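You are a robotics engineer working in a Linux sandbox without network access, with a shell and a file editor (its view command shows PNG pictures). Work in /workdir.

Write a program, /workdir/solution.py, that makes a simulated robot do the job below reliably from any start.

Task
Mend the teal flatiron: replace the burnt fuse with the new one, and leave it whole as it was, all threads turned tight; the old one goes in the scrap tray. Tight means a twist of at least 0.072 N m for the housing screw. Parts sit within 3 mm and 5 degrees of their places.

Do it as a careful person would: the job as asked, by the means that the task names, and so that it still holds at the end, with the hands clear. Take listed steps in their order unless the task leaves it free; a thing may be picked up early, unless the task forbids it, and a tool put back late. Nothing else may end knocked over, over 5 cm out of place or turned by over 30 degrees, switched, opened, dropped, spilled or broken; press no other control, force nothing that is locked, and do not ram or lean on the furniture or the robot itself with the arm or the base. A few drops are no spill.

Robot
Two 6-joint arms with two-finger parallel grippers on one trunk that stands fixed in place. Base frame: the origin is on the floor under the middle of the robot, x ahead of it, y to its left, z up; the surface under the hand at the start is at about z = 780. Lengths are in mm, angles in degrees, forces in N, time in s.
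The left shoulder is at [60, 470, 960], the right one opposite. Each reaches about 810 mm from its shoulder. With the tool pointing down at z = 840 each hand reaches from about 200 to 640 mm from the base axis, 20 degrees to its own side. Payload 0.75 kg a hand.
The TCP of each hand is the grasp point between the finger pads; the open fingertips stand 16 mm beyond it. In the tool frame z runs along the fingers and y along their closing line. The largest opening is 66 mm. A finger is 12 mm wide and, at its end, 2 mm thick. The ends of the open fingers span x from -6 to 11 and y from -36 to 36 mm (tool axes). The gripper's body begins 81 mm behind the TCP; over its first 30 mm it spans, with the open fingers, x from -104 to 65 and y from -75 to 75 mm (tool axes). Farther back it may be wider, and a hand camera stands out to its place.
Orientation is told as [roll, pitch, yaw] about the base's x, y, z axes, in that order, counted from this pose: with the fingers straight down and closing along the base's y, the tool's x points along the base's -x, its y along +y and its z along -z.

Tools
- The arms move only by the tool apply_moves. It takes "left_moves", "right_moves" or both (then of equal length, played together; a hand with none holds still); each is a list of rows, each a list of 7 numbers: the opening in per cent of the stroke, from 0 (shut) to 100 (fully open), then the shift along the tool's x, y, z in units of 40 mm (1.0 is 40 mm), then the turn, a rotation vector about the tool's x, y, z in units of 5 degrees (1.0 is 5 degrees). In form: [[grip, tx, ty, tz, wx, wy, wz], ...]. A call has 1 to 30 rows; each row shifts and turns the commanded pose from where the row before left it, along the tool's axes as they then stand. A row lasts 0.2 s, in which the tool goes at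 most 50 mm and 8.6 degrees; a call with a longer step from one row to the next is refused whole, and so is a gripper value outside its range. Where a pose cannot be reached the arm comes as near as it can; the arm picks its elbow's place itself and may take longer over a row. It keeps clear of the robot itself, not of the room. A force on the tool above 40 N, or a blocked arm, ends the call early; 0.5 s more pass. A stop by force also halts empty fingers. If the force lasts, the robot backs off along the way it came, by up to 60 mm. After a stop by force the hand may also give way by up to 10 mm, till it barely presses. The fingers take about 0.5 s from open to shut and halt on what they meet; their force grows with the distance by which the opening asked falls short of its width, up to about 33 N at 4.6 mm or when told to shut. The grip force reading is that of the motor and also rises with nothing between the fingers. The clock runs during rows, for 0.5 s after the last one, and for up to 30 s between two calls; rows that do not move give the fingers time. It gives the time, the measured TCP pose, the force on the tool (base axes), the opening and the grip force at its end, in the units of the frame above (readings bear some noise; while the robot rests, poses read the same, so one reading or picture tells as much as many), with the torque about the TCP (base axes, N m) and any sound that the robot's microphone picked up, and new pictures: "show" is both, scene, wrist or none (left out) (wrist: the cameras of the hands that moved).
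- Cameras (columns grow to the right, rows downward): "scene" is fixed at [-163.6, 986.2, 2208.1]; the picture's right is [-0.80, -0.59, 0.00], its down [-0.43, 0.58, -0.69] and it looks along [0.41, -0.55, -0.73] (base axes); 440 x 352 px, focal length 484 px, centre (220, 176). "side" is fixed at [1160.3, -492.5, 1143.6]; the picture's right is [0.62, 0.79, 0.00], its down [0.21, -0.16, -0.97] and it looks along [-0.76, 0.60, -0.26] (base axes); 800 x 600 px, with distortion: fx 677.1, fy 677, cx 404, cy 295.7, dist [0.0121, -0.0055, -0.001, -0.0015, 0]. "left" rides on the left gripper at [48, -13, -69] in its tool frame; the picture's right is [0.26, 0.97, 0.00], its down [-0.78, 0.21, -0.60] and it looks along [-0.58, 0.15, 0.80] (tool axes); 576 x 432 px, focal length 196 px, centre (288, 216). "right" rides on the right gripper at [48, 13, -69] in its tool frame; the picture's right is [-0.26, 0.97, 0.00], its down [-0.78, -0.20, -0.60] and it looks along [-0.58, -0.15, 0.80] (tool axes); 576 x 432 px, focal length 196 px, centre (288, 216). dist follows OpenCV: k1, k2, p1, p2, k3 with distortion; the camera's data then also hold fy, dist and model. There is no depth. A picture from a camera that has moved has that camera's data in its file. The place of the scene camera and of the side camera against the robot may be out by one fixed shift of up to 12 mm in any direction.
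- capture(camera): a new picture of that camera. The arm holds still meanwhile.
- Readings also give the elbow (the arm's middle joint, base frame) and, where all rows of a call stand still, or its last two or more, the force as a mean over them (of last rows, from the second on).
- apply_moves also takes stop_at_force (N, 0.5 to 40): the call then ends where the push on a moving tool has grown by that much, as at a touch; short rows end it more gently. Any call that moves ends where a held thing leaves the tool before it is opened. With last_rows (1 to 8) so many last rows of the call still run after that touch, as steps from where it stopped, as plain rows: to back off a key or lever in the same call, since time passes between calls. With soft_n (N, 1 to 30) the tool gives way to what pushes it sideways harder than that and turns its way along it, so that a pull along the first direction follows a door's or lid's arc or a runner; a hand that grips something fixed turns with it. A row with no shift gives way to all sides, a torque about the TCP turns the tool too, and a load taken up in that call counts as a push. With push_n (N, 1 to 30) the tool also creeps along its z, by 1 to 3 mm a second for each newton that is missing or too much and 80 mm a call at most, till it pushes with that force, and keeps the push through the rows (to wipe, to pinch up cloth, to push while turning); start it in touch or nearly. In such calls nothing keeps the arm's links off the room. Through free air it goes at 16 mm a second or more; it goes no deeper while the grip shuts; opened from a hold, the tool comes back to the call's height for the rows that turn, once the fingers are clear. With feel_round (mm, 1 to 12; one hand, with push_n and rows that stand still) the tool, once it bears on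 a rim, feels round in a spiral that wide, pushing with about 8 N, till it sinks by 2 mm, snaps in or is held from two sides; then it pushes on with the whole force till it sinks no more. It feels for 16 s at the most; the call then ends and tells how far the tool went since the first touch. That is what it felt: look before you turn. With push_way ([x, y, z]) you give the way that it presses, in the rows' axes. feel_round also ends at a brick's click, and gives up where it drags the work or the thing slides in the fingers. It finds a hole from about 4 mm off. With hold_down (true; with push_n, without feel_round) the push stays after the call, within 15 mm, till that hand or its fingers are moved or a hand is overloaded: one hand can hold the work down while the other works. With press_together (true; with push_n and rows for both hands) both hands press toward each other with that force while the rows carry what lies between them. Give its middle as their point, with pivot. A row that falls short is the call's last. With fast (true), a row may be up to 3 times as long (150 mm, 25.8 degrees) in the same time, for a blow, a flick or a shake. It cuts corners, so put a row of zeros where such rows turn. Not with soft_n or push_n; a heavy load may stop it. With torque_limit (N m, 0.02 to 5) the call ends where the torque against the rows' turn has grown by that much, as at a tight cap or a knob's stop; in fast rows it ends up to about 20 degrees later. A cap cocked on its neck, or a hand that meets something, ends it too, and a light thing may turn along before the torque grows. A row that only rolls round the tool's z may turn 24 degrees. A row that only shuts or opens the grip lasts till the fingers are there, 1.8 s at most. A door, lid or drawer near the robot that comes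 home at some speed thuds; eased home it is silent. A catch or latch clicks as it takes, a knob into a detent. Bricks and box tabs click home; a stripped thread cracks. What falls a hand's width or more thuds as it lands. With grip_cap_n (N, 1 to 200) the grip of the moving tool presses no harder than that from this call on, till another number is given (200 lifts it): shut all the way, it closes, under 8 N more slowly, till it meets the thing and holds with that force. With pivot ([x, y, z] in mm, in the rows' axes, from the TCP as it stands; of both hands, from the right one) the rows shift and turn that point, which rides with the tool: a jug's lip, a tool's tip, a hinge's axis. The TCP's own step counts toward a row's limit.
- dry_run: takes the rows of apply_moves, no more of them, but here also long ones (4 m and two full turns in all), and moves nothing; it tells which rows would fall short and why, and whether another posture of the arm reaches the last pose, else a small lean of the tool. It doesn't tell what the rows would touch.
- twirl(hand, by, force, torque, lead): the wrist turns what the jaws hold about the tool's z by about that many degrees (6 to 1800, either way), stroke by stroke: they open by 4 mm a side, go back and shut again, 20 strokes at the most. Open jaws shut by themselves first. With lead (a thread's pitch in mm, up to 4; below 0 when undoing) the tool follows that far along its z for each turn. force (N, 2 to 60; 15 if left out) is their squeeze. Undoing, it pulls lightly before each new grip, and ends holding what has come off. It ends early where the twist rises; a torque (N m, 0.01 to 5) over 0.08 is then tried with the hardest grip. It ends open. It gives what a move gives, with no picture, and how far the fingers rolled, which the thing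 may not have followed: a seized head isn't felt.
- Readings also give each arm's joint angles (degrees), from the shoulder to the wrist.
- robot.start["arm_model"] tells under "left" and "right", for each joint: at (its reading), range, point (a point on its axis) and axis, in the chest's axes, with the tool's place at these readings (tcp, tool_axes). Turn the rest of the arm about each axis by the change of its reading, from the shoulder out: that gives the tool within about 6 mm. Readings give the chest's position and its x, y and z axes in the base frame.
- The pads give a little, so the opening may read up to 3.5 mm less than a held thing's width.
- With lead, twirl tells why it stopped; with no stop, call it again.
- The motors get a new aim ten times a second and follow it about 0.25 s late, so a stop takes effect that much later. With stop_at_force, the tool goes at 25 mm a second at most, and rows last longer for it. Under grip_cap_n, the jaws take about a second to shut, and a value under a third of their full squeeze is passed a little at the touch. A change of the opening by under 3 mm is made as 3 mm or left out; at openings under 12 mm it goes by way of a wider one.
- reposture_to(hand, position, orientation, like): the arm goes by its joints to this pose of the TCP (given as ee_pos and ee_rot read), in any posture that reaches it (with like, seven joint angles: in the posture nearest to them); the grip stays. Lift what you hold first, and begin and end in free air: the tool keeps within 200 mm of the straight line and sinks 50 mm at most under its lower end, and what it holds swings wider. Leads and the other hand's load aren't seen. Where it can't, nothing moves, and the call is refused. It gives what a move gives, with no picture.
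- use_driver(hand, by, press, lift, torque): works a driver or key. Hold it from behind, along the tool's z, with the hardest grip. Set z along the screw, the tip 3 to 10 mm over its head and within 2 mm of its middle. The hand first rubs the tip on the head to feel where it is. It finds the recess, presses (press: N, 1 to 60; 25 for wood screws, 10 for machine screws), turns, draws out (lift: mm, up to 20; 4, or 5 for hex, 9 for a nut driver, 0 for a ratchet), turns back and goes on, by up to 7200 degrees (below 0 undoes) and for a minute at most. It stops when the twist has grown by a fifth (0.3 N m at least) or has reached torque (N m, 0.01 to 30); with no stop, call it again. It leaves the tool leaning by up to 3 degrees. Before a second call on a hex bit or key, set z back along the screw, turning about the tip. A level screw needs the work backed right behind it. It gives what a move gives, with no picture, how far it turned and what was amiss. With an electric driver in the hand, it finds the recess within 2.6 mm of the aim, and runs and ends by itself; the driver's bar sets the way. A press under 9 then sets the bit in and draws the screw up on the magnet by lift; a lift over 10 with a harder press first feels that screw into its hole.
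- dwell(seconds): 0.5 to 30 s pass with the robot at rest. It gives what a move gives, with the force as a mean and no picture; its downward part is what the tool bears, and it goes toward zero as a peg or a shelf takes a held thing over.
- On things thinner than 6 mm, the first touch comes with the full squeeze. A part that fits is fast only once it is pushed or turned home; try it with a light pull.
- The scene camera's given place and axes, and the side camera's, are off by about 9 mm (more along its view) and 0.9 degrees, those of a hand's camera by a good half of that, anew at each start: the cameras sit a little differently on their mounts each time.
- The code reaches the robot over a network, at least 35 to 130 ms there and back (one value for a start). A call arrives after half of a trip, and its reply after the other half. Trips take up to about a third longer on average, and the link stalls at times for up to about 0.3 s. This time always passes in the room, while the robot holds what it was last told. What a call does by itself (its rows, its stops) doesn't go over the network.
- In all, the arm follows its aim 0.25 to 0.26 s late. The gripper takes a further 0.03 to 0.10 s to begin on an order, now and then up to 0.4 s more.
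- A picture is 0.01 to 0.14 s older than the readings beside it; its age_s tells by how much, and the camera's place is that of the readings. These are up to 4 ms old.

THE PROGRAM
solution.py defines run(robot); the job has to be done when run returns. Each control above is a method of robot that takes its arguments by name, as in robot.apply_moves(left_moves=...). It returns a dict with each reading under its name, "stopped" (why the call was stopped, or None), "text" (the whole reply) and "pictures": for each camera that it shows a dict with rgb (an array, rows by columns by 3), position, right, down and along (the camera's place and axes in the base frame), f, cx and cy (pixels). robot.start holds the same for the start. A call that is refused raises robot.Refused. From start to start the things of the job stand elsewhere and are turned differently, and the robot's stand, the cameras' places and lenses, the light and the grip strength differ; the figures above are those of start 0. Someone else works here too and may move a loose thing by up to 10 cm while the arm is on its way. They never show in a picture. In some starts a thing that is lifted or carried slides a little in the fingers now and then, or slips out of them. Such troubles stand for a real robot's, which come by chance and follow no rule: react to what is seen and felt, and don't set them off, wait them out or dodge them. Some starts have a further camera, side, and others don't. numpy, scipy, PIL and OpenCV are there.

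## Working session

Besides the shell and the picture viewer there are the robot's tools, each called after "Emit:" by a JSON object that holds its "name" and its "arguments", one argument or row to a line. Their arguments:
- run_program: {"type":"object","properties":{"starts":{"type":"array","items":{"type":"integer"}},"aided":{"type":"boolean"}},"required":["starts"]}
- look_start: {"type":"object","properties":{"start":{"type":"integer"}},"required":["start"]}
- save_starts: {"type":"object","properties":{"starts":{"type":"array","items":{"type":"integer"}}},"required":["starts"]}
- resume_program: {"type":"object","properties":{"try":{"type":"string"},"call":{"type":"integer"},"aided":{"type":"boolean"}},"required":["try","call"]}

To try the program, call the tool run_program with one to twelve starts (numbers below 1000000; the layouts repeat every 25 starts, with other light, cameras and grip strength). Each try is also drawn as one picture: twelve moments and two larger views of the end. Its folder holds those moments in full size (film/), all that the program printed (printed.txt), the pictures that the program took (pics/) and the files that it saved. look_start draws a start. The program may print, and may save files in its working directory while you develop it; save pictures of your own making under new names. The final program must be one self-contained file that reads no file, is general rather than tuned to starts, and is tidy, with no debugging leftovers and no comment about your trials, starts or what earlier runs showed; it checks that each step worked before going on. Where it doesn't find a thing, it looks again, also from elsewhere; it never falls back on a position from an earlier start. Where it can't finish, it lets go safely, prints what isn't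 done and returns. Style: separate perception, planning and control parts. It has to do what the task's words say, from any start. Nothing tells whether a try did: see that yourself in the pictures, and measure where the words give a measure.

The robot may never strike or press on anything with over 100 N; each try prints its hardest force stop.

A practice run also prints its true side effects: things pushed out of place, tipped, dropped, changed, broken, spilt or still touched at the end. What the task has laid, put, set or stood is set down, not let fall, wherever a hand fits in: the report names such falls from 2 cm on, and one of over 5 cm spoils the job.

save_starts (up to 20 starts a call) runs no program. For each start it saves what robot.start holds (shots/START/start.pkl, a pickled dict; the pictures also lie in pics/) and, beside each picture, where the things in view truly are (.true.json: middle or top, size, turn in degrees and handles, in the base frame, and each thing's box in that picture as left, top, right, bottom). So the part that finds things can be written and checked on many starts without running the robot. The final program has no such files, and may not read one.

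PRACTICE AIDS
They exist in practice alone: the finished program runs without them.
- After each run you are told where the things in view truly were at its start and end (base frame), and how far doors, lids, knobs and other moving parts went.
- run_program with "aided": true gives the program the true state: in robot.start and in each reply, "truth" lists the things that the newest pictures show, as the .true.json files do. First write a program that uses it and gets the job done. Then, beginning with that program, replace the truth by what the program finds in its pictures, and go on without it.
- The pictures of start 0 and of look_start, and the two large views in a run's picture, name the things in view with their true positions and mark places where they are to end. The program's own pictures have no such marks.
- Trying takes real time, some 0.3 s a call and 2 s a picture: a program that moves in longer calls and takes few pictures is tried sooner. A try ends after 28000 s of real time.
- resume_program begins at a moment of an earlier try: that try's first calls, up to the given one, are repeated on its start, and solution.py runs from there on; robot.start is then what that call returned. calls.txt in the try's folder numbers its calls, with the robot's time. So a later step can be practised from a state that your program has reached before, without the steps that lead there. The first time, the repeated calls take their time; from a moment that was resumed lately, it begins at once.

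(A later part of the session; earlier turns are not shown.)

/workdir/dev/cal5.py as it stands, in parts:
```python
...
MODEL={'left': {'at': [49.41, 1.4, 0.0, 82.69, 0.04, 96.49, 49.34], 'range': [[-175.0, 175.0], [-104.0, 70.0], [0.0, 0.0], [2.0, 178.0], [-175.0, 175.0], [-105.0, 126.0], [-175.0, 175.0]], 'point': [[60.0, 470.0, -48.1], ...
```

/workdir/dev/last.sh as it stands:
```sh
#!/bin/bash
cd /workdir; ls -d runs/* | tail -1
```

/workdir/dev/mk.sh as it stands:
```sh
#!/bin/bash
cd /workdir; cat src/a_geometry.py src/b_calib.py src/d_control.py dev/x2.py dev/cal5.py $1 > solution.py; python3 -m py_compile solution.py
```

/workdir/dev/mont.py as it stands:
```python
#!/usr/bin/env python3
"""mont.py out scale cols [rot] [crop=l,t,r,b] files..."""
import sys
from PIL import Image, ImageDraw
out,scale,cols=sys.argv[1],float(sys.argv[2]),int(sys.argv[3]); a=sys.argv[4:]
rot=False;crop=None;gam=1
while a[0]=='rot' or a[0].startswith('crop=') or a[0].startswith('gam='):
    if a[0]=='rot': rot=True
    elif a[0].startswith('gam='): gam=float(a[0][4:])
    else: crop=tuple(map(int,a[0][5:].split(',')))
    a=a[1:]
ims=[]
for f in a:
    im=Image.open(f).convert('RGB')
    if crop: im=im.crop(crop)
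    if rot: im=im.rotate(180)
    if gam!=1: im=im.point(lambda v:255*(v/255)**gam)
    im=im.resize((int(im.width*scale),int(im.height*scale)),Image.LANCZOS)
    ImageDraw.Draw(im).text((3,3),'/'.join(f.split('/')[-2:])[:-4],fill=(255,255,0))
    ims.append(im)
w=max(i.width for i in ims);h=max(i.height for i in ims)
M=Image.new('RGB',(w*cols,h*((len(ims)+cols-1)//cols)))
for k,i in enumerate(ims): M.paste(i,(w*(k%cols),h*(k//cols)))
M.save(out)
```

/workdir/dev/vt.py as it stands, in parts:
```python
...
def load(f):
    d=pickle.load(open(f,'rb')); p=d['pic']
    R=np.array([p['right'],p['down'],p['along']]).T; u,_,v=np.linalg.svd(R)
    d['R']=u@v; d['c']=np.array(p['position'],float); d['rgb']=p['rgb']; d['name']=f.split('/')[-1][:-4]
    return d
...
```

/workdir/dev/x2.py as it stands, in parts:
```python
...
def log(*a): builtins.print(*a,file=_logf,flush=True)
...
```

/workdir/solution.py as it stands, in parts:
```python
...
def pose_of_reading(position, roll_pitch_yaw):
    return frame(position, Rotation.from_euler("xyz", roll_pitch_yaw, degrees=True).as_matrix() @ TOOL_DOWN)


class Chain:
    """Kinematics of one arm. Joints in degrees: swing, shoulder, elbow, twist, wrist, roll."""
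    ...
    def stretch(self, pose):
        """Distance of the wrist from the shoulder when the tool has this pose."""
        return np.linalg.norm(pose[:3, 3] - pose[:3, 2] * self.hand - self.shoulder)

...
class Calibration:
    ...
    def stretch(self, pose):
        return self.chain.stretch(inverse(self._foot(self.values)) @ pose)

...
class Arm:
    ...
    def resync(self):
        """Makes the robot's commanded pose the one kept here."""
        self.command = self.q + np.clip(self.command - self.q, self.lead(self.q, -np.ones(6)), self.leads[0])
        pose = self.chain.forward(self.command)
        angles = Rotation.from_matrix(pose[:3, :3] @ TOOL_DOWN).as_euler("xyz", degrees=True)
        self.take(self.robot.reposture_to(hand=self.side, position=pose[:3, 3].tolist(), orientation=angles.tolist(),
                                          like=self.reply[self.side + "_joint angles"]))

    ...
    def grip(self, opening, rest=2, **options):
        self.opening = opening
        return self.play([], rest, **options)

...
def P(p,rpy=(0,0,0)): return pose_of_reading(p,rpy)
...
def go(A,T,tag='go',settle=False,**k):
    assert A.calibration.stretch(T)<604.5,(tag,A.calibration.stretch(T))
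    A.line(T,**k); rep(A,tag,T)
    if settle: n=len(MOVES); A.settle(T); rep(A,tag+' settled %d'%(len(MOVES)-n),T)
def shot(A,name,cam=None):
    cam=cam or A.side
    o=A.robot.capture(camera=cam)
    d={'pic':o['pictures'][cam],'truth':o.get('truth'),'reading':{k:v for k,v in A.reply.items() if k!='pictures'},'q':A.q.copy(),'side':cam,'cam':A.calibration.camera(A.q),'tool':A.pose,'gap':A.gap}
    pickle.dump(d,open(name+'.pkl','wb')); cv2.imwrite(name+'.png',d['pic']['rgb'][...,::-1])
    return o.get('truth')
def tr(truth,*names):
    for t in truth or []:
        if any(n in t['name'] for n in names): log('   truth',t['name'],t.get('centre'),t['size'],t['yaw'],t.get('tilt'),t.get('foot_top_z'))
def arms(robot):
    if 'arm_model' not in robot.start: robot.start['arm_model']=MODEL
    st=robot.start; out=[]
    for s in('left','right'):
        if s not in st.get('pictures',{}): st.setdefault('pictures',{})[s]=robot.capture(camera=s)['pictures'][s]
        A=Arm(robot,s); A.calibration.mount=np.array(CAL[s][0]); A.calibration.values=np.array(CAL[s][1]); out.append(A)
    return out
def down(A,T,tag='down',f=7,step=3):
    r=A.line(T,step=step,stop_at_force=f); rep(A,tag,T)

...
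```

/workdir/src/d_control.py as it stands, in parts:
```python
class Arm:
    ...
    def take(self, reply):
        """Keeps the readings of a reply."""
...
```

View /workdir/start0/pics/000_side.png

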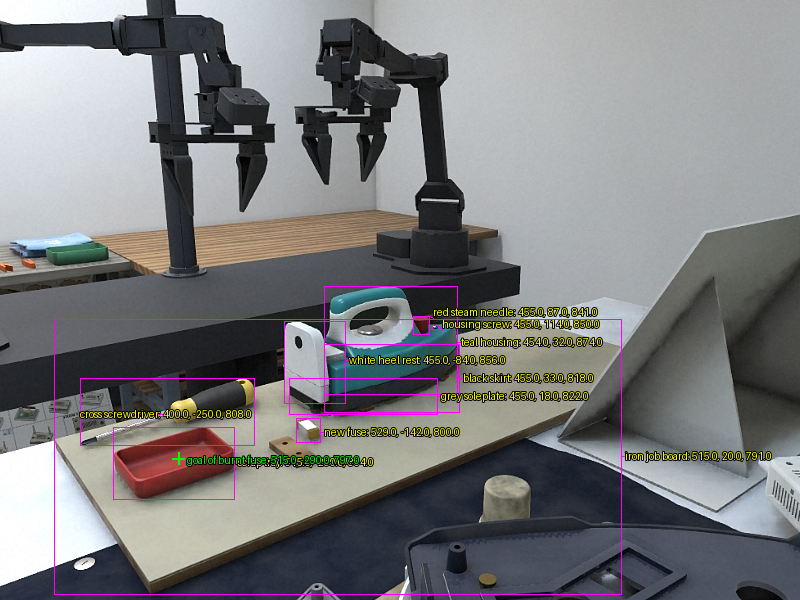

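View /workdir/start0/pics/000_scene.png

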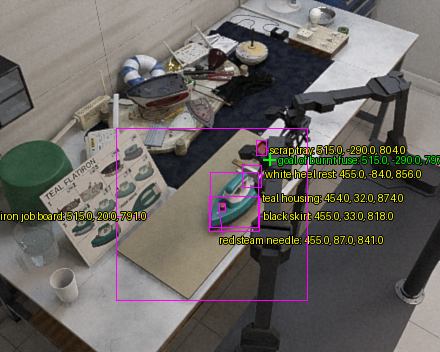

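```bash
cd /workdir && cat > dev/e9.py <<'EOF'
def run(robot):
    L,R=arms(robot); L.opening=0; L.resync()
    Y=[0,0,0]
    go(L,P([380,10,945],Y)); go(L,P([380,40,1020],[-10,0,0])); go(L,P([500,250,1020],Y)); go(L,P([500,400,1000],Y));  go(L,P([500,400,900],Y)); go(L,P([500,400,882],Y),step=5,settle=True)
    down(L,P([500,400,860],Y))
    L.grip(20); L.grip(40); go(L,P([500,400,960],Y),step=8);  tr(shot(L,'p0'),'heel')
    go(L,P([400,100,990],Y))
    go(L,P([355,20,930],Y)); tr(shot(L,'r0'),'screw')
    go(L,P([355,5,920],[-15,0,60])); tr(shot(L,'r1'),'screw')
    go(L,P([355,-10,900],[-15,0,80])); tr(shot(L,'r2'),'screw')
    go(L,P([355,10,960],[0,0,0]))
    go(L,P([300,50,960],[0,-15,0]))
    go(L,P([310,20,890],[0,-20,0])); tr(shot(L,'r3'),'screw')
    go(L,P([300,50,980],[0,-15,0]))
    go(L,P([355,215,980],[0,0,0]))
    go(L,P([345,225,895],[0,-30,0])); tr(shot(L,'r4'),'screw')
    go(L,P([355,215,940],[0,0,-90]))
    L.grip(20)
    go(L,P([355,216,890],[0,0,-90]),settle=True); tr(shot(L,'r5'),'screw')
EOF
dev/mk.sh dev/e9.py; python3 - <<'EOF'
import sys; sys.path.insert(0,'/workdir')
exec(open('/workdir/solution.py').read().split('import pickle, builtins')[0])
exec(open('/workdir/dev/cal5.py').read())
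c=Chain(MODEL['left'],np.array([0,0,960.]))
for p,r in [([380,40,1020],[-10,0,0]),([355,5,920],[-15,0,60]),([355,-10,900],[-15,0,80]),([355,10,960],[0,0,0]),([310,20,890],[0,-20,0]),([380,10,945],[0,0,0]),([355,0,920],[0,-15,-60])]:
    T=pose_of_reading(p,r); print(p,r,c.stretch(T),T[:3,2].round(2))
EOF
```

```text
[380, 40, 1020] [-10, 0, 0] 569.7027463651594 [ 0.   -0.17 -0.98]
[355, 5, 920] [-15, 0, 60] 528.0680099130963 [ 0.22 -0.13 -0.97]
[355, -10, 900] [-15, 0, 80] 546.9102676154411 [ 0.25 -0.04 -0.97]
[355, 10, 960] [0, 0, 0] 581.8155205905048 [ 0.  0. -1.]
[310, 20, 890] [0, -20, 0] 499.35806109357236 [ 0.34  0.   -0.94]
[380, 10, 945] [0, 0, 0] 590.0152402980865 [ 0.  0. -1.]
[355, 0, 920] [0, -15, -60] 525.9758284045369 [ 0.13 -0.22 -0.97]
```

Emit:
{"name": "resume_program", "arguments": {
  "try": "010_start5",
  "call": 28,
  "aided": true
}}

```text
start 5: the program ran to its end; ended at 92 s after 41 calls; force stops 0; side effects: none; picture: runs/012_start5/film.png
truly, at the start (base frame, mm): black skirt middle [355.0, 133.0, 818.0], turned 90.0 degrees; teal housing middle [354.0, 132.0, 874.0], turned 90.0 degrees; new fuse middle [461.0, -13.0, 800.0], turned -53.0 degrees; housing screw middle [355.0, 214.0, 850.0], turned 90.0 degrees; red steam needle middle [355.0, 187.0, 841.0], turned 90.0 degrees; white heel rest middle [355.0, 16.0, 856.0], turned 90.0 degrees; scrap top [415.0, -190.0, 797.0], turned -90.0 degrees; cross screwdriver middle [300.0, -150.0, 808.0], turned -90.0 degrees; scrap tray middle [415.0, -190.0, 804.0], turned -90.0 degrees; grey soleplate middle [355.0, 118.0, 822.0], turned 90.0 degrees; iron job board middle [415.0, 120.0, 791.0], turned -90.0 degrees
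truly, at the end (base frame, mm): black skirt middle [355.0, 140.0, 818.0], turned 91.0 degrees; teal housing middle [355.0, 139.0, 874.0], turned 91.0 degrees; new fuse middle [461.0, -13.0, 800.0], turned -53.0 degrees; housing screw middle [356.0, 32.0, 850.0], turned 91.0 degrees; housing screw middle [354.0, 221.0, 850.0], turned 91.0 degrees; red steam needle middle [354.0, 194.0, 841.0], turned 91.0 degrees; white heel rest middle [498.0, 418.0, 837.0], turned 91.0 degrees; scrap top [415.0, -190.0, 797.0], turned -90.0 degrees; grey soleplate middle [355.0, 125.0, 822.0], turned 91.0 degrees; iron job board middle [415.0, 120.0, 791.0], turned -90.0 degrees; cross screwdriver middle [300.0, -150.0, 808.0], turned -90.0 degrees; scrap tray middle [415.0, -190.0, 804.0], turned -90.0 degrees; iron leaflet middle [695.0, 400.0, 913.0], turned -90.0 degrees
truly, parts that move: large fibre router front antenna turns from 4 (shut) to 95 (open) degrees: 4.4 at the start, 4.4 to 4.4 on the way, 4.4 at the end
```

```bash
cd /workdir && D=$(dev/last.sh); cat $D/log.txt | cut -c1-220; dev/mont.py v/a.png 1.1 3 $D/r0.png $D/r1.png $D/r2.png $D/r3.png $D/r4.png $D/r5.png
```

```text
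go t 37.9 [370.9   8.3 938. ] [-9.1 -1.7 -7.   0.5  1.  -0. ] F [-8.8  5.4 -1.8] T [-0.14, 0.02, 0.17] gap 13.4 20.6  
go t 39.5 [ 379.7   39.8 1015.8] [-0.3 -0.2 -4.2  0.4  0.5 -0.3] F [ 4.4 -6.   2.1] T [0.1, 0.05, -0.04] gap 13.4 20.4  
go t 42.3 [ 499.4  249.9 1014.9] [-0.6 -0.1 -5.1  0.1  0.6 -0. ] F [-4.6  2.3 -2.5] T [-0.1, -0.06, 0.02] gap 13.4 20.1  
go t 44.5 [499.1 401.3 997.5] [-0.9  1.3 -2.5  0.2  0.7 -0.2] F [ 4.3 -0.8 -0.1] T [0.04, 0.12, 0.0] gap 13.4 20.4  
go t 46.1 [496.4 400.5 896.4] [-3.6  0.5 -3.6  0.1  0.7  0.2] F [0.8 0.3 2. ] T [0.07, 0.11, -0.01] gap 13.4 20.2  
go t 47.5 [497.3 399.6 877.9] [-2.7 -0.4 -4.1  0.1  0.7 -0.1] F [ 2.  -0.1  0.9] T [0.01, 0.11, 0.01] gap 13.4 20.7  
go settled 2 t 49.5 [499.5 399.9 880.6] [-0.5 -0.1 -1.4  0.1 -0.2 -0. ] F [ 2.8 -0.7 -2.4] T [0.01, 0.05, -0.02] gap 13.4 19.7  
down t 52.3 [499.3 400.7 864.9] [-0.7  0.7  4.9  0.   0.1  0.3] F [-1.5  0.4  3.4] T [-0.06, -0.16, 0.0] gap 13.4 20.2 stopped in row 7 (left hand): the force on the tool changed by as much as was asked; the commanded po
go t 57.7 [500.9 400.1 965.2] [ 0.9  0.1  5.2 -0.  -0.4 -0.1] F [ 0.5  0.2 -2.3] T [0.0, -0.12, 0.0] gap 39.5 0.0  
   truth white heel rest [498.0, 418.0, 837.0] [47.0, 90.0, 85.0] 91.0 0 [794.0, 879.0]
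go t 61.2 [399.5  99.8 992.8] [-0.5 -0.2  2.8  0.5 -0.8 -0. ] F [-4.3  3.2 -2.4] T [-0.08, -0.04, 0.01] gap 39.5 0.1  
go t 63.0 [354.6  20.4 932. ] [-0.4  0.4  2.   0.4 -0.6  0.1] F [-3.3  5.  -0.3] T [0.11, 0.07, 0.0] gap 39.5 0.1  
   truth housing screw [356.0, 32.0, 850.0] [9.0, 9.0, 15.0] 91.0 0 [843.0, 858.0]
   truth housing screw [354.0, 221.0, 850.0] [9.0, 9.0, 15.0] 91.0 0 [843.0, 858.0]
   truth cross screwdriver [300.0, -150.0, 808.0] [204.0, 34.0, 31.0] -90.0 1 [792.0, 823.0]
go t 65.7 [356.1   4.3 924. ] [ 1.1 -0.7  4.   0.1 -0.6 -0.1] F [ 3.  -4.6 -0.6] T [0.08, 0.1, 0.02] gap 39.5 0.2  
   truth housing screw [356.0, 32.0, 850.0] [9.0, 9.0, 15.0] 91.0 0 [843.0, 858.0]
   truth housing screw [354.0, 221.0, 850.0] [9.0, 9.0, 15.0] 91.0 0 [843.0, 858.0]
   truth cross screwdriver [300.0, -150.0, 808.0] [204.0, 34.0, 31.0] -90.0 1 [792.0, 823.0]
go t 67.2 [356.9  -9.9 902.1] [ 1.9  0.1  2.1  0.4 -0.8  0.1] F [-1.7  3.2  0.3] T [0.08, 0.03, 0.03] gap 39.5 0.1  
   truth housing screw [356.0, 32.0, 850.0] [9.0, 9.0, 15.0] 91.0 0 [843.0, 858.0]
   truth housing screw [354.0, 221.0, 850.0] [9.0, 9.0, 15.0] 91.0 0 [843.0, 858.0]
   truth cross screwdriver [300.0, -150.0, 808.0] [204.0, 34.0, 31.0] -90.0 1 [792.0, 823.0]
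go t 70.5 [356.   10.2 961.6] [ 1.   0.2  1.6  0.4 -0.7  0.1] F [-3.3  4.4 -0.8] T [-0.01, -0.01, 0.02] gap 39.5 0.0  
go t 71.9 [300.   50.2 962.4] [ 0.   0.2  2.4  0.1 -0.7 -0. ] F [ 1.6 -4.9 -0.2] T [0.07, 0.06, 0.03] gap 39.5 0.2  
go t 73.5 [311.8  22.  889.8] [ 1.8  2.  -0.2  0.4 -0.6 -0.1] F [-2.6  3.6  0.6] T [0.09, 0.05, 0.07] gap 39.5 0.1  
   truth housing screw [356.0, 32.0, 850.0] [9.0, 9.0, 15.0] 91.0 0 [843.0, 858.0]
   truth housing screw [354.0, 221.0, 850.0] [9.0, 9.0, 15.0] 91.0 0 [843.0, 858.0]
   truth cross screwdriver [300.0, -150.0, 808.0] [204.0, 34.0, 31.0] -90.0 1 [792.0, 823.0]
go t 75.2 [299.9  49.3 983.1] [-0.1 -0.7  3.1  0.2 -0.9 -0.1] F [-0.5 -0.4 -2.6] T [-0.12, -0.08, -0.06] gap 39.5 0.1  
go t 77.4 [354.7 215.8 985.3] [-0.3  0.8  5.3  0.  -1.1 -0. ] F [ 4.3 -2.8  0.2] T [-0.05, -0.11, -0.04] gap 39.5 0.1  
go t 79.2 [346.3 223.9 898.9] [ 1.3 -1.1  3.9  0.1 -0.5  0.2] F [ 0.5 -0.1  2.3] T [0.09, 0.03, 0.08] gap 39.5 0.1  
   truth housing screw [354.0, 221.0, 850.0] [9.0, 9.0, 15.0] 91.0 0 [843.0, 858.0]
   truth cross screwdriver [300.0, -150.0, 808.0] [204.0, 34.0, 31.0] -90.0 1 [792.0, 823.0]
go t 82.9 [356.2 214.8 943.6] [ 1.2 -0.2  3.6  0.1 -0.7  0.1] F [-3.3  2.3 -0.3] T [-0.1, -0.08, 0.01] gap 39.5 0.2  
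go t 85.9 [356.8 215.7 891.9] [ 1.8 -0.3  1.9  0.1 -0.7  0.2] F [0.5 0.1 2. ] T [0.04, 0.13, -0.01] gap 19.6 0.0  
go settled 6 t 91.9 [353.9 216.7 890.5] [-1.1  0.7  0.5  0.3  0.2 -0.1] F [-1.2  1.   0.9] T [0.01, 0.03, 0.04] gap 19.6 0.0  
   truth housing screw [354.0, 221.0, 850.0] [9.0, 9.0, 15.0] 91.0 0 [843.0, 858.0]
   truth cross screwdriver [300.0, -150.0, 808.0] [204.0, 34.0, 31.0] -90.0 1 [792.0, 823.0]
```

View /workdir/v/a.png

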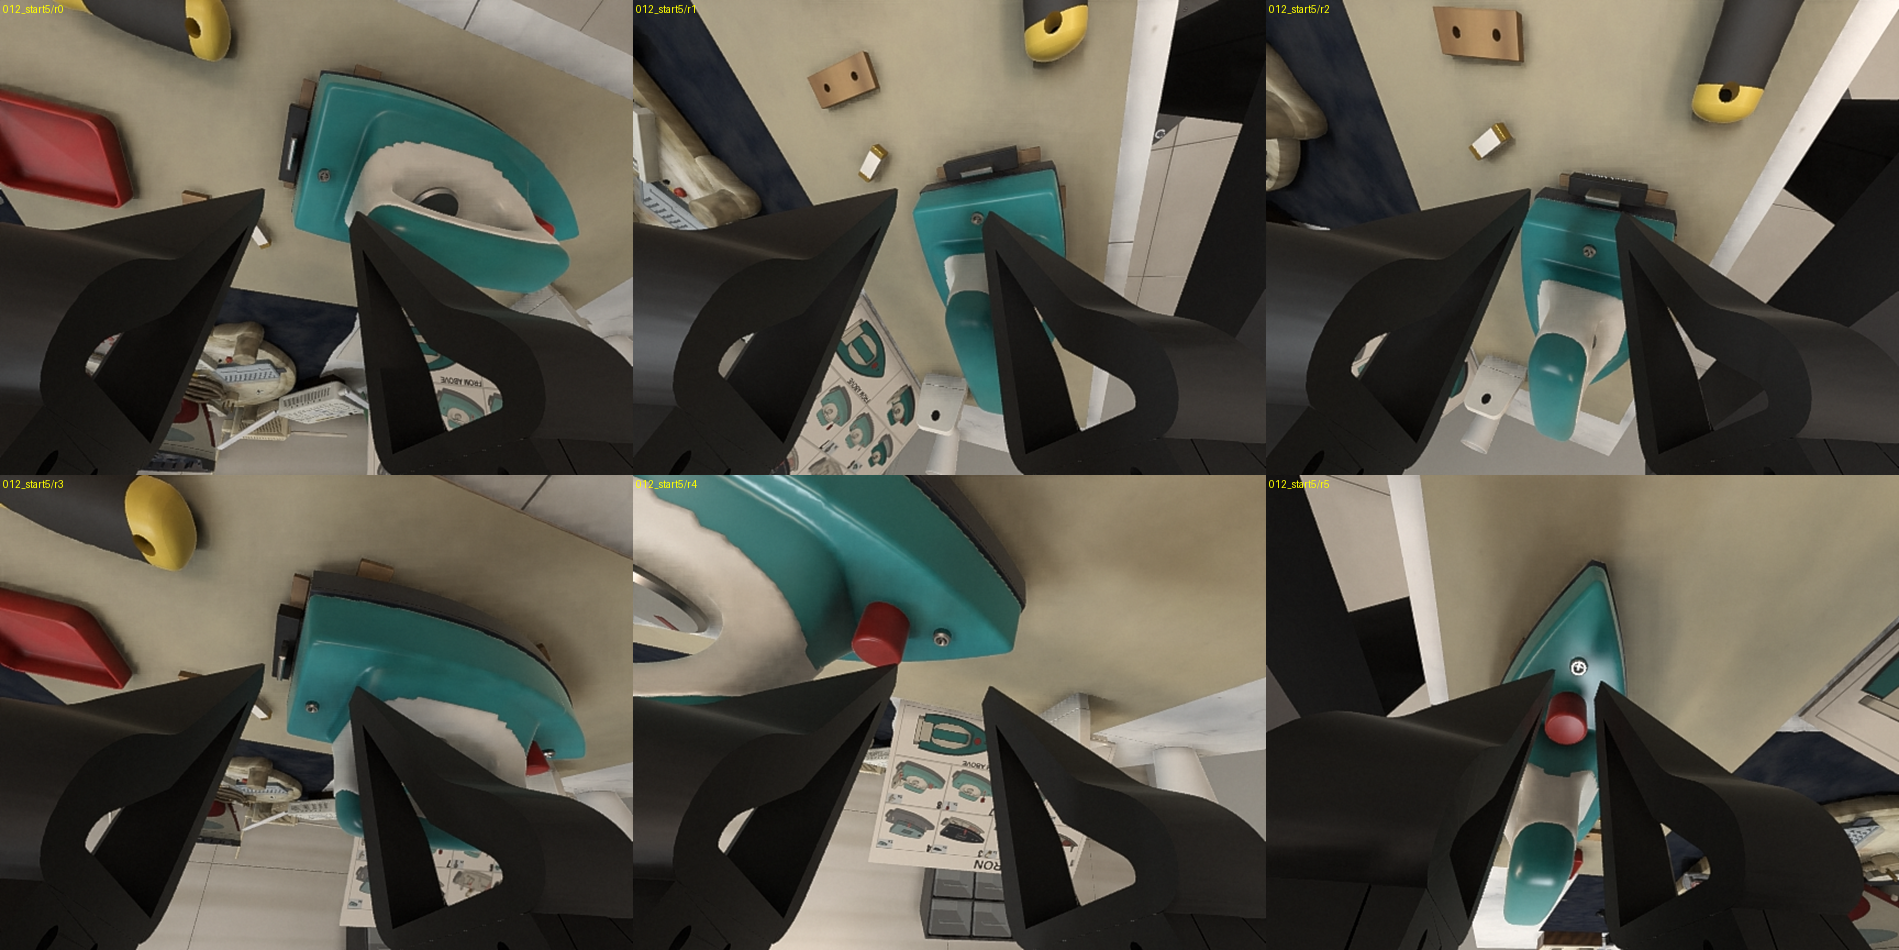

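```bash
cd /workdir && cat > dev/e10.py <<'EOF'
def run(robot):
    L,R=arms(robot); L.opening=20; L.resync()
    go(L,P([355,216,960],[0,0,-90])); go(L,P([355,130,980],[0,0,0])); go(L,P([356,25,960],[0,0,90]))
    L.grip(16)
    Y=[0,0,90]
    go(L,P([356,31.5,900],Y),step=10,settle=True); shot(L,'a0')
    go(L,P([356,31.5,880],Y),step=4,settle=True); shot(L,'a1')
    down(L,P([356,31.5,860],Y),f=4,step=2); shot(L,'a2'); shot(L,'a2s','side')
    for k in range(3):
        o=robot.twirl(hand='left',by=-90,force=20,lead=-1.0); L.take(o); log(o['text']); 
        tr(shot(L,'b%d'%k),'screw','housing')
EOF
dev/mk.sh dev/e10.py
```

```text
(no output)
```

Emit:
{"name": "resume_program", "arguments": {
  "try": "012_start5",
  "call": 41,
  "aided": true
}}

```text
start 5: the program ran to its end; ended at 85 s after 27 calls; force stops 0; side effects: ti housing is still touched; picture: runs/013_start5/film.png
truly, at the start (base frame, mm): black skirt middle [355.0, 133.0, 818.0], turned 90.0 degrees; teal housing middle [354.0, 132.0, 874.0], turned 90.0 degrees; new fuse middle [461.0, -13.0, 800.0], turned -53.0 degrees; housing screw middle [355.0, 214.0, 850.0], turned 90.0 degrees; red steam needle middle [355.0, 187.0, 841.0], turned 90.0 degrees; white heel rest middle [355.0, 16.0, 856.0], turned 90.0 degrees; scrap top [415.0, -190.0, 797.0], turned -90.0 degrees; cross screwdriver middle [300.0, -150.0, 808.0], turned -90.0 degrees; scrap tray middle [415.0, -190.0, 804.0], turned -90.0 degrees; grey soleplate middle [355.0, 118.0, 822.0], turned 90.0 degrees; iron job board middle [415.0, 120.0, 791.0], turned -90.0 degrees
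truly, at the end (base frame, mm): black skirt middle [355.0, 140.0, 818.0], turned 91.0 degrees; teal housing middle [355.0, 139.0, 874.0], turned 91.0 degrees; new fuse middle [461.0, -13.0, 800.0], turned -53.0 degrees; housing screw middle [357.0, 32.0, 850.0], turned 91.0 degrees; housing screw middle [354.0, 221.0, 850.0], turned 91.0 degrees; red steam needle middle [354.0, 194.0, 841.0], turned 91.0 degrees; white heel rest middle [471.0, 327.0, 817.0], turned -180.0 degrees; scrap top [415.0, -190.0, 797.0], turned -90.0 degrees; grey soleplate middle [356.0, 125.0, 822.0], turned 91.0 degrees; iron job board middle [415.0, 120.0, 791.0], turned -90.0 degrees; cross screwdriver middle [300.0, -150.0, 808.0], turned -90.0 degrees; scrap tray middle [415.0, -190.0, 804.0], turned -90.0 degrees; red steam seal middle [783.0, -38.0, 809.0], turned -90.0 degrees
truly, parts that move: large fibre router front antenna turns from 4 (shut) to 95 (open) degrees: 4.4 at the start, 4.4 to 4.4 on the way, 4.4 at the end
```

```bash
cd /workdir && D=$(dev/last.sh); cat $D/log.txt | grep -v '^right\|^chest\|screwdriver' | cut -c1-320; dev/mont.py v/a.png 1.1 3 $D/a0.png $D/a1.png $D/a2.png $D/b0.png $D/b1.png $D/b2.png
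```

```text
go t 57.7 [354.6 217.5 957.3] [-0.4  1.5 -2.7  0.2  0.2  0.1] F [ 0.2  0.2 -2.2] T [-0.06, -0.05, -0.01] gap 19.6 0.0  
go t 61.1 [354.3 129.2 976.2] [-0.7 -0.8 -3.8  0.3  0.3 -0. ] F [-2.4  3.7 -0.7] T [-0.1, -0.01, -0.02] gap 19.6 0.0  
go t 64.5 [355.2  25.7 954.4] [-0.8  0.7 -5.6  0.3  0.3 -0.3] F [-3.7  5.7 -2.2] T [-0.13, -0.05, 0.0] gap 19.6 0.0  
go t 67.5 [354.6  33.5 894. ] [-1.4  2.  -6.   0.7  0.4  0.1] F [-0.9  0.5  2.2] T [0.01, 0.03, 0.03] gap 15.4 0.0  
go settled 2 t 69.5 [356.5  31.5 900.3] [ 0.5  0.   0.3 -0.3 -0.3 -0.1] F [ 2.2 -3.2 -1.2] T [0.11, 0.01, -0.02] gap 15.4 0.1  
go t 71.6 [353.4  30.  876.8] [-2.6 -1.5 -3.2  0.1 -0.  -0.3] F [ 0.4 -2.1  4. ] T [0.25, 0.04, -0.09] gap 15.7 0.2  
go settled 5 t 76.6 [356.1  31.1 880.4] [ 0.1 -0.4  0.4 -0.4 -0.3 -0. ] F [ 1.6 -7.6 -1. ] T [0.17, -0.02, 0.02] gap 15.4 0.0  
down t 78.1 [356.2  30.6 879.8] [ 0.2 -0.9 19.8 -0.7 -0.3 -0.2] F [-0.3 -0.9 -0.5] T [-0.05, -0.03, -0.03] gap 15.7 1.2 stopped in row 1 (left hand): the force on the tool changed by as much as was asked; the commanded pose now lies on the row's line, as far along as the tool got ["stopped in row 1 (left hand): the for
time_s: 80.7
left_ee_pos: [352.2, 27.5, 881.3]
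left_ee_rot: [-1.1, 1.3, 89.4]
left_force: [-0.8, -1.0, 0.3]
left_mean force: [0.1, -1.71, 0.49]
left_ft_torque: [0.09, 0.01, 0.01]
left_finger_gap: 0.0
left_finger_force: 25.5
left_joint angles: [56.6, 38.6, 0.0, 66.1, -0.2, 73.5, 146.0]
left_elbow: [189.1, 275.1, 1156.9]
fingers rolled: 0.0
strokes: 0
stopped: the jaws are shut, and hold nothing
   truth teal housing [355.0, 139.0, 874.0] [247.0, 119.0, 105.0] 91.0 0 [821.0, 927.0]
   truth housing screw [357.0, 32.0, 850.0] [9.0, 9.0, 15.0] 91.0 0 [843.0, 858.0]
   truth housing screw [354.0, 221.0, 850.0] [9.0, 9.0, 15.0] 91.0 0 [843.0, 858.0]
time_s: 82.9
left_ee_pos: [352.2, 27.5, 881.3]
left_ee_rot: [-1.1, 1.4, 89.4]
left_force: [-1.0, -1.6, -0.5]
left_mean force: [-0.26, -1.77, 0.61]
left_ft_torque: [0.06, 0.01, 0.03]
left_finger_gap: 0.0
left_finger_force: 26.2
left_joint angles: [56.6, 38.6, 0.0, 66.1, -0.2, 73.5, 146.0]
left_elbow: [189.1, 275.1, 1156.9]
fingers rolled: 0.0
strokes: 0
stopped: the jaws are shut, and hold nothing
   truth teal housing [355.0, 139.0, 874.0] [247.0, 119.0, 105.0] 91.0 0 [821.0, 927.0]
   truth housing screw [357.0, 32.0, 850.0] [9.0, 9.0, 15.0] 91.0 0 [843.0, 858.0]
   truth housing screw [354.0, 221.0, 850.0] [9.0, 9.0, 15.0] 91.0 0 [843.0, 858.0]
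time_s: 85.1
left_ee_pos: [352.2, 27.5, 881.3]
left_ee_rot: [-1.1, 1.4, 89.4]
left_force: [0.0, -1.1, 0.5]
left_mean force: [-0.15, -1.67, 0.29]
left_ft_torque: [0.1, -0.02, 0.02]
left_finger_gap: 0.0
left_finger_force: 25.3
left_joint angles: [56.6, 38.6, 0.0, 66.1, -0.2, 73.5, 146.0]
left_elbow: [189.1, 275.1, 1156.9]
fingers rolled: 0.0
strokes: 0
stopped: the jaws are shut, and hold nothing
   truth teal housing [355.0, 139.0, 874.0] [247.0, 119.0, 105.0] 91.0 0 [821.0, 927.0]
   truth housing screw [357.0, 32.0, 850.0] [9.0, 9.0, 15.0] 91.0 0 [843.0, 858.0]
   truth housing screw [354.0, 221.0, 850.0] [9.0, 9.0, 15.0] 91.0 0 [843.0, 858.0]
```

View /workdir/v/a.png

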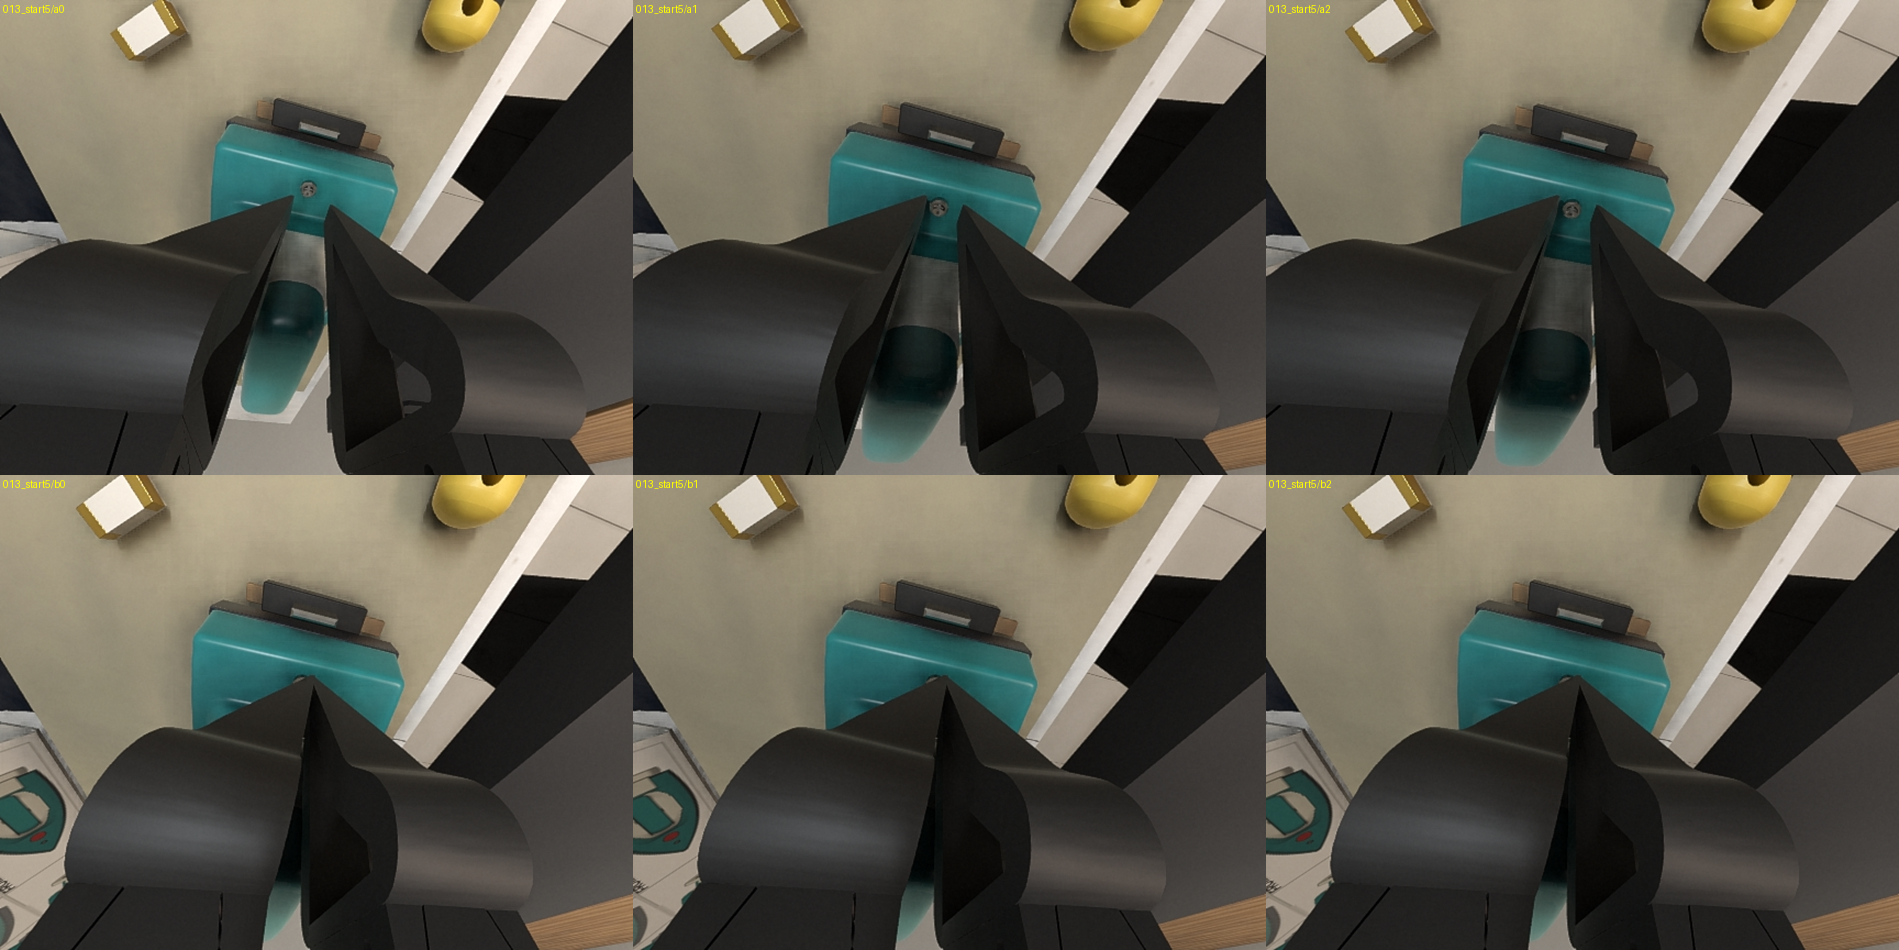

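```bash
cd /workdir; D=$(dev/last.sh); echo $D; cat runs/012_start5/calls.txt | sed -n '28,70p' | tr '\n' ';'; dev/mont.py v/a.png 3 1 crop=230,130,560,420 gam=0.7 $D/a2s.png
```

```text
runs/013_start5
28 35.7 s apply_moves;29 35.8 s capture;30 35.9 s capture;31 36.7 s reposture_to;32 37.9 s apply_moves;33 39.5 s apply_moves;34 42.3 s apply_moves;35 44.5 s apply_moves;36 46.1 s apply_moves;37 47.5 s apply_moves;38 48.5 s apply_moves;39 49.5 s apply_moves;40 52.3 s apply_moves;41 53.3 s apply_moves;42 54.5 s apply_moves;43 57.7 s apply_moves;44 57.8 s capture;45 61.2 s apply_moves;46 63.0 s apply_moves;47 63.1 s capture;48 65.7 s apply_moves;49 65.8 s capture;50 67.2 s apply_moves;51 67.3 s capture;52 70.5 s apply_moves;53 71.9 s apply_moves;54 73.5 s apply_moves;55 73.6 s capture;56 75.2 s apply_moves;57 77.4 s apply_moves;58 79.2 s apply_moves;59 79.3 s capture;60 82.9 s apply_moves;61 84.5 s apply_moves;62 85.9 s apply_moves;63 86.9 s apply_moves;64 87.9 s apply_moves;65 88.9 s apply_moves;66 89.9 s apply_moves;67 90.9 s apply_moves;68 91.9 s apply_moves;69 92.0 s capture;
```

View /workdir/v/a.png

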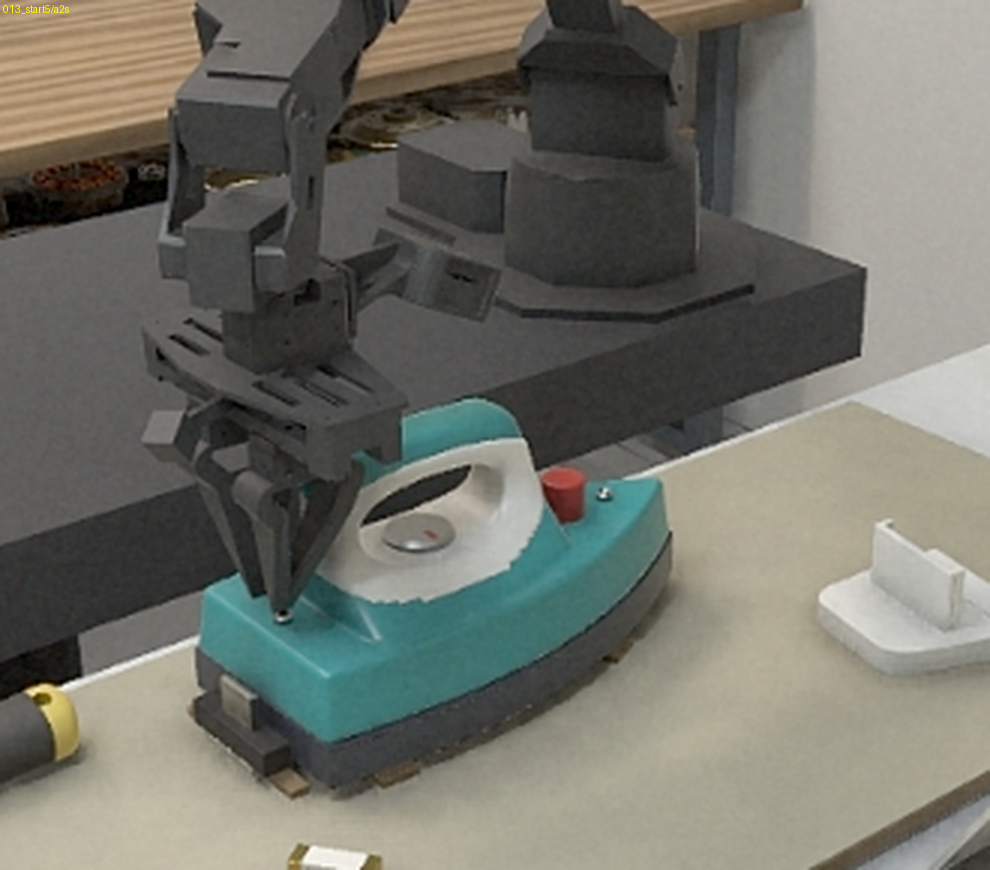

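```bash
cd /workdir
python3 - <<'EOF'
import pickle,numpy as np
np.set_printoptions(precision=2,suppress=True)
V=pickle.load(open('/workdir/data/s5_whole.pkl','rb'))
print(type(V),len(V)); v=V[0] if isinstance(V,list) else list(V.values())[0]; print(v.keys())
for v in V: print(v['name'],v['c'].round(0),v['R'][:,2], (v['ct'].round(0) if 'ct' in v else ''))
EOF
```

```text
<class 'tuple'> 2Traceback (most recent call last):
  File "<stdin>", line 4, in <module>
AttributeError: 'tuple' object has no attribute 'values'
```

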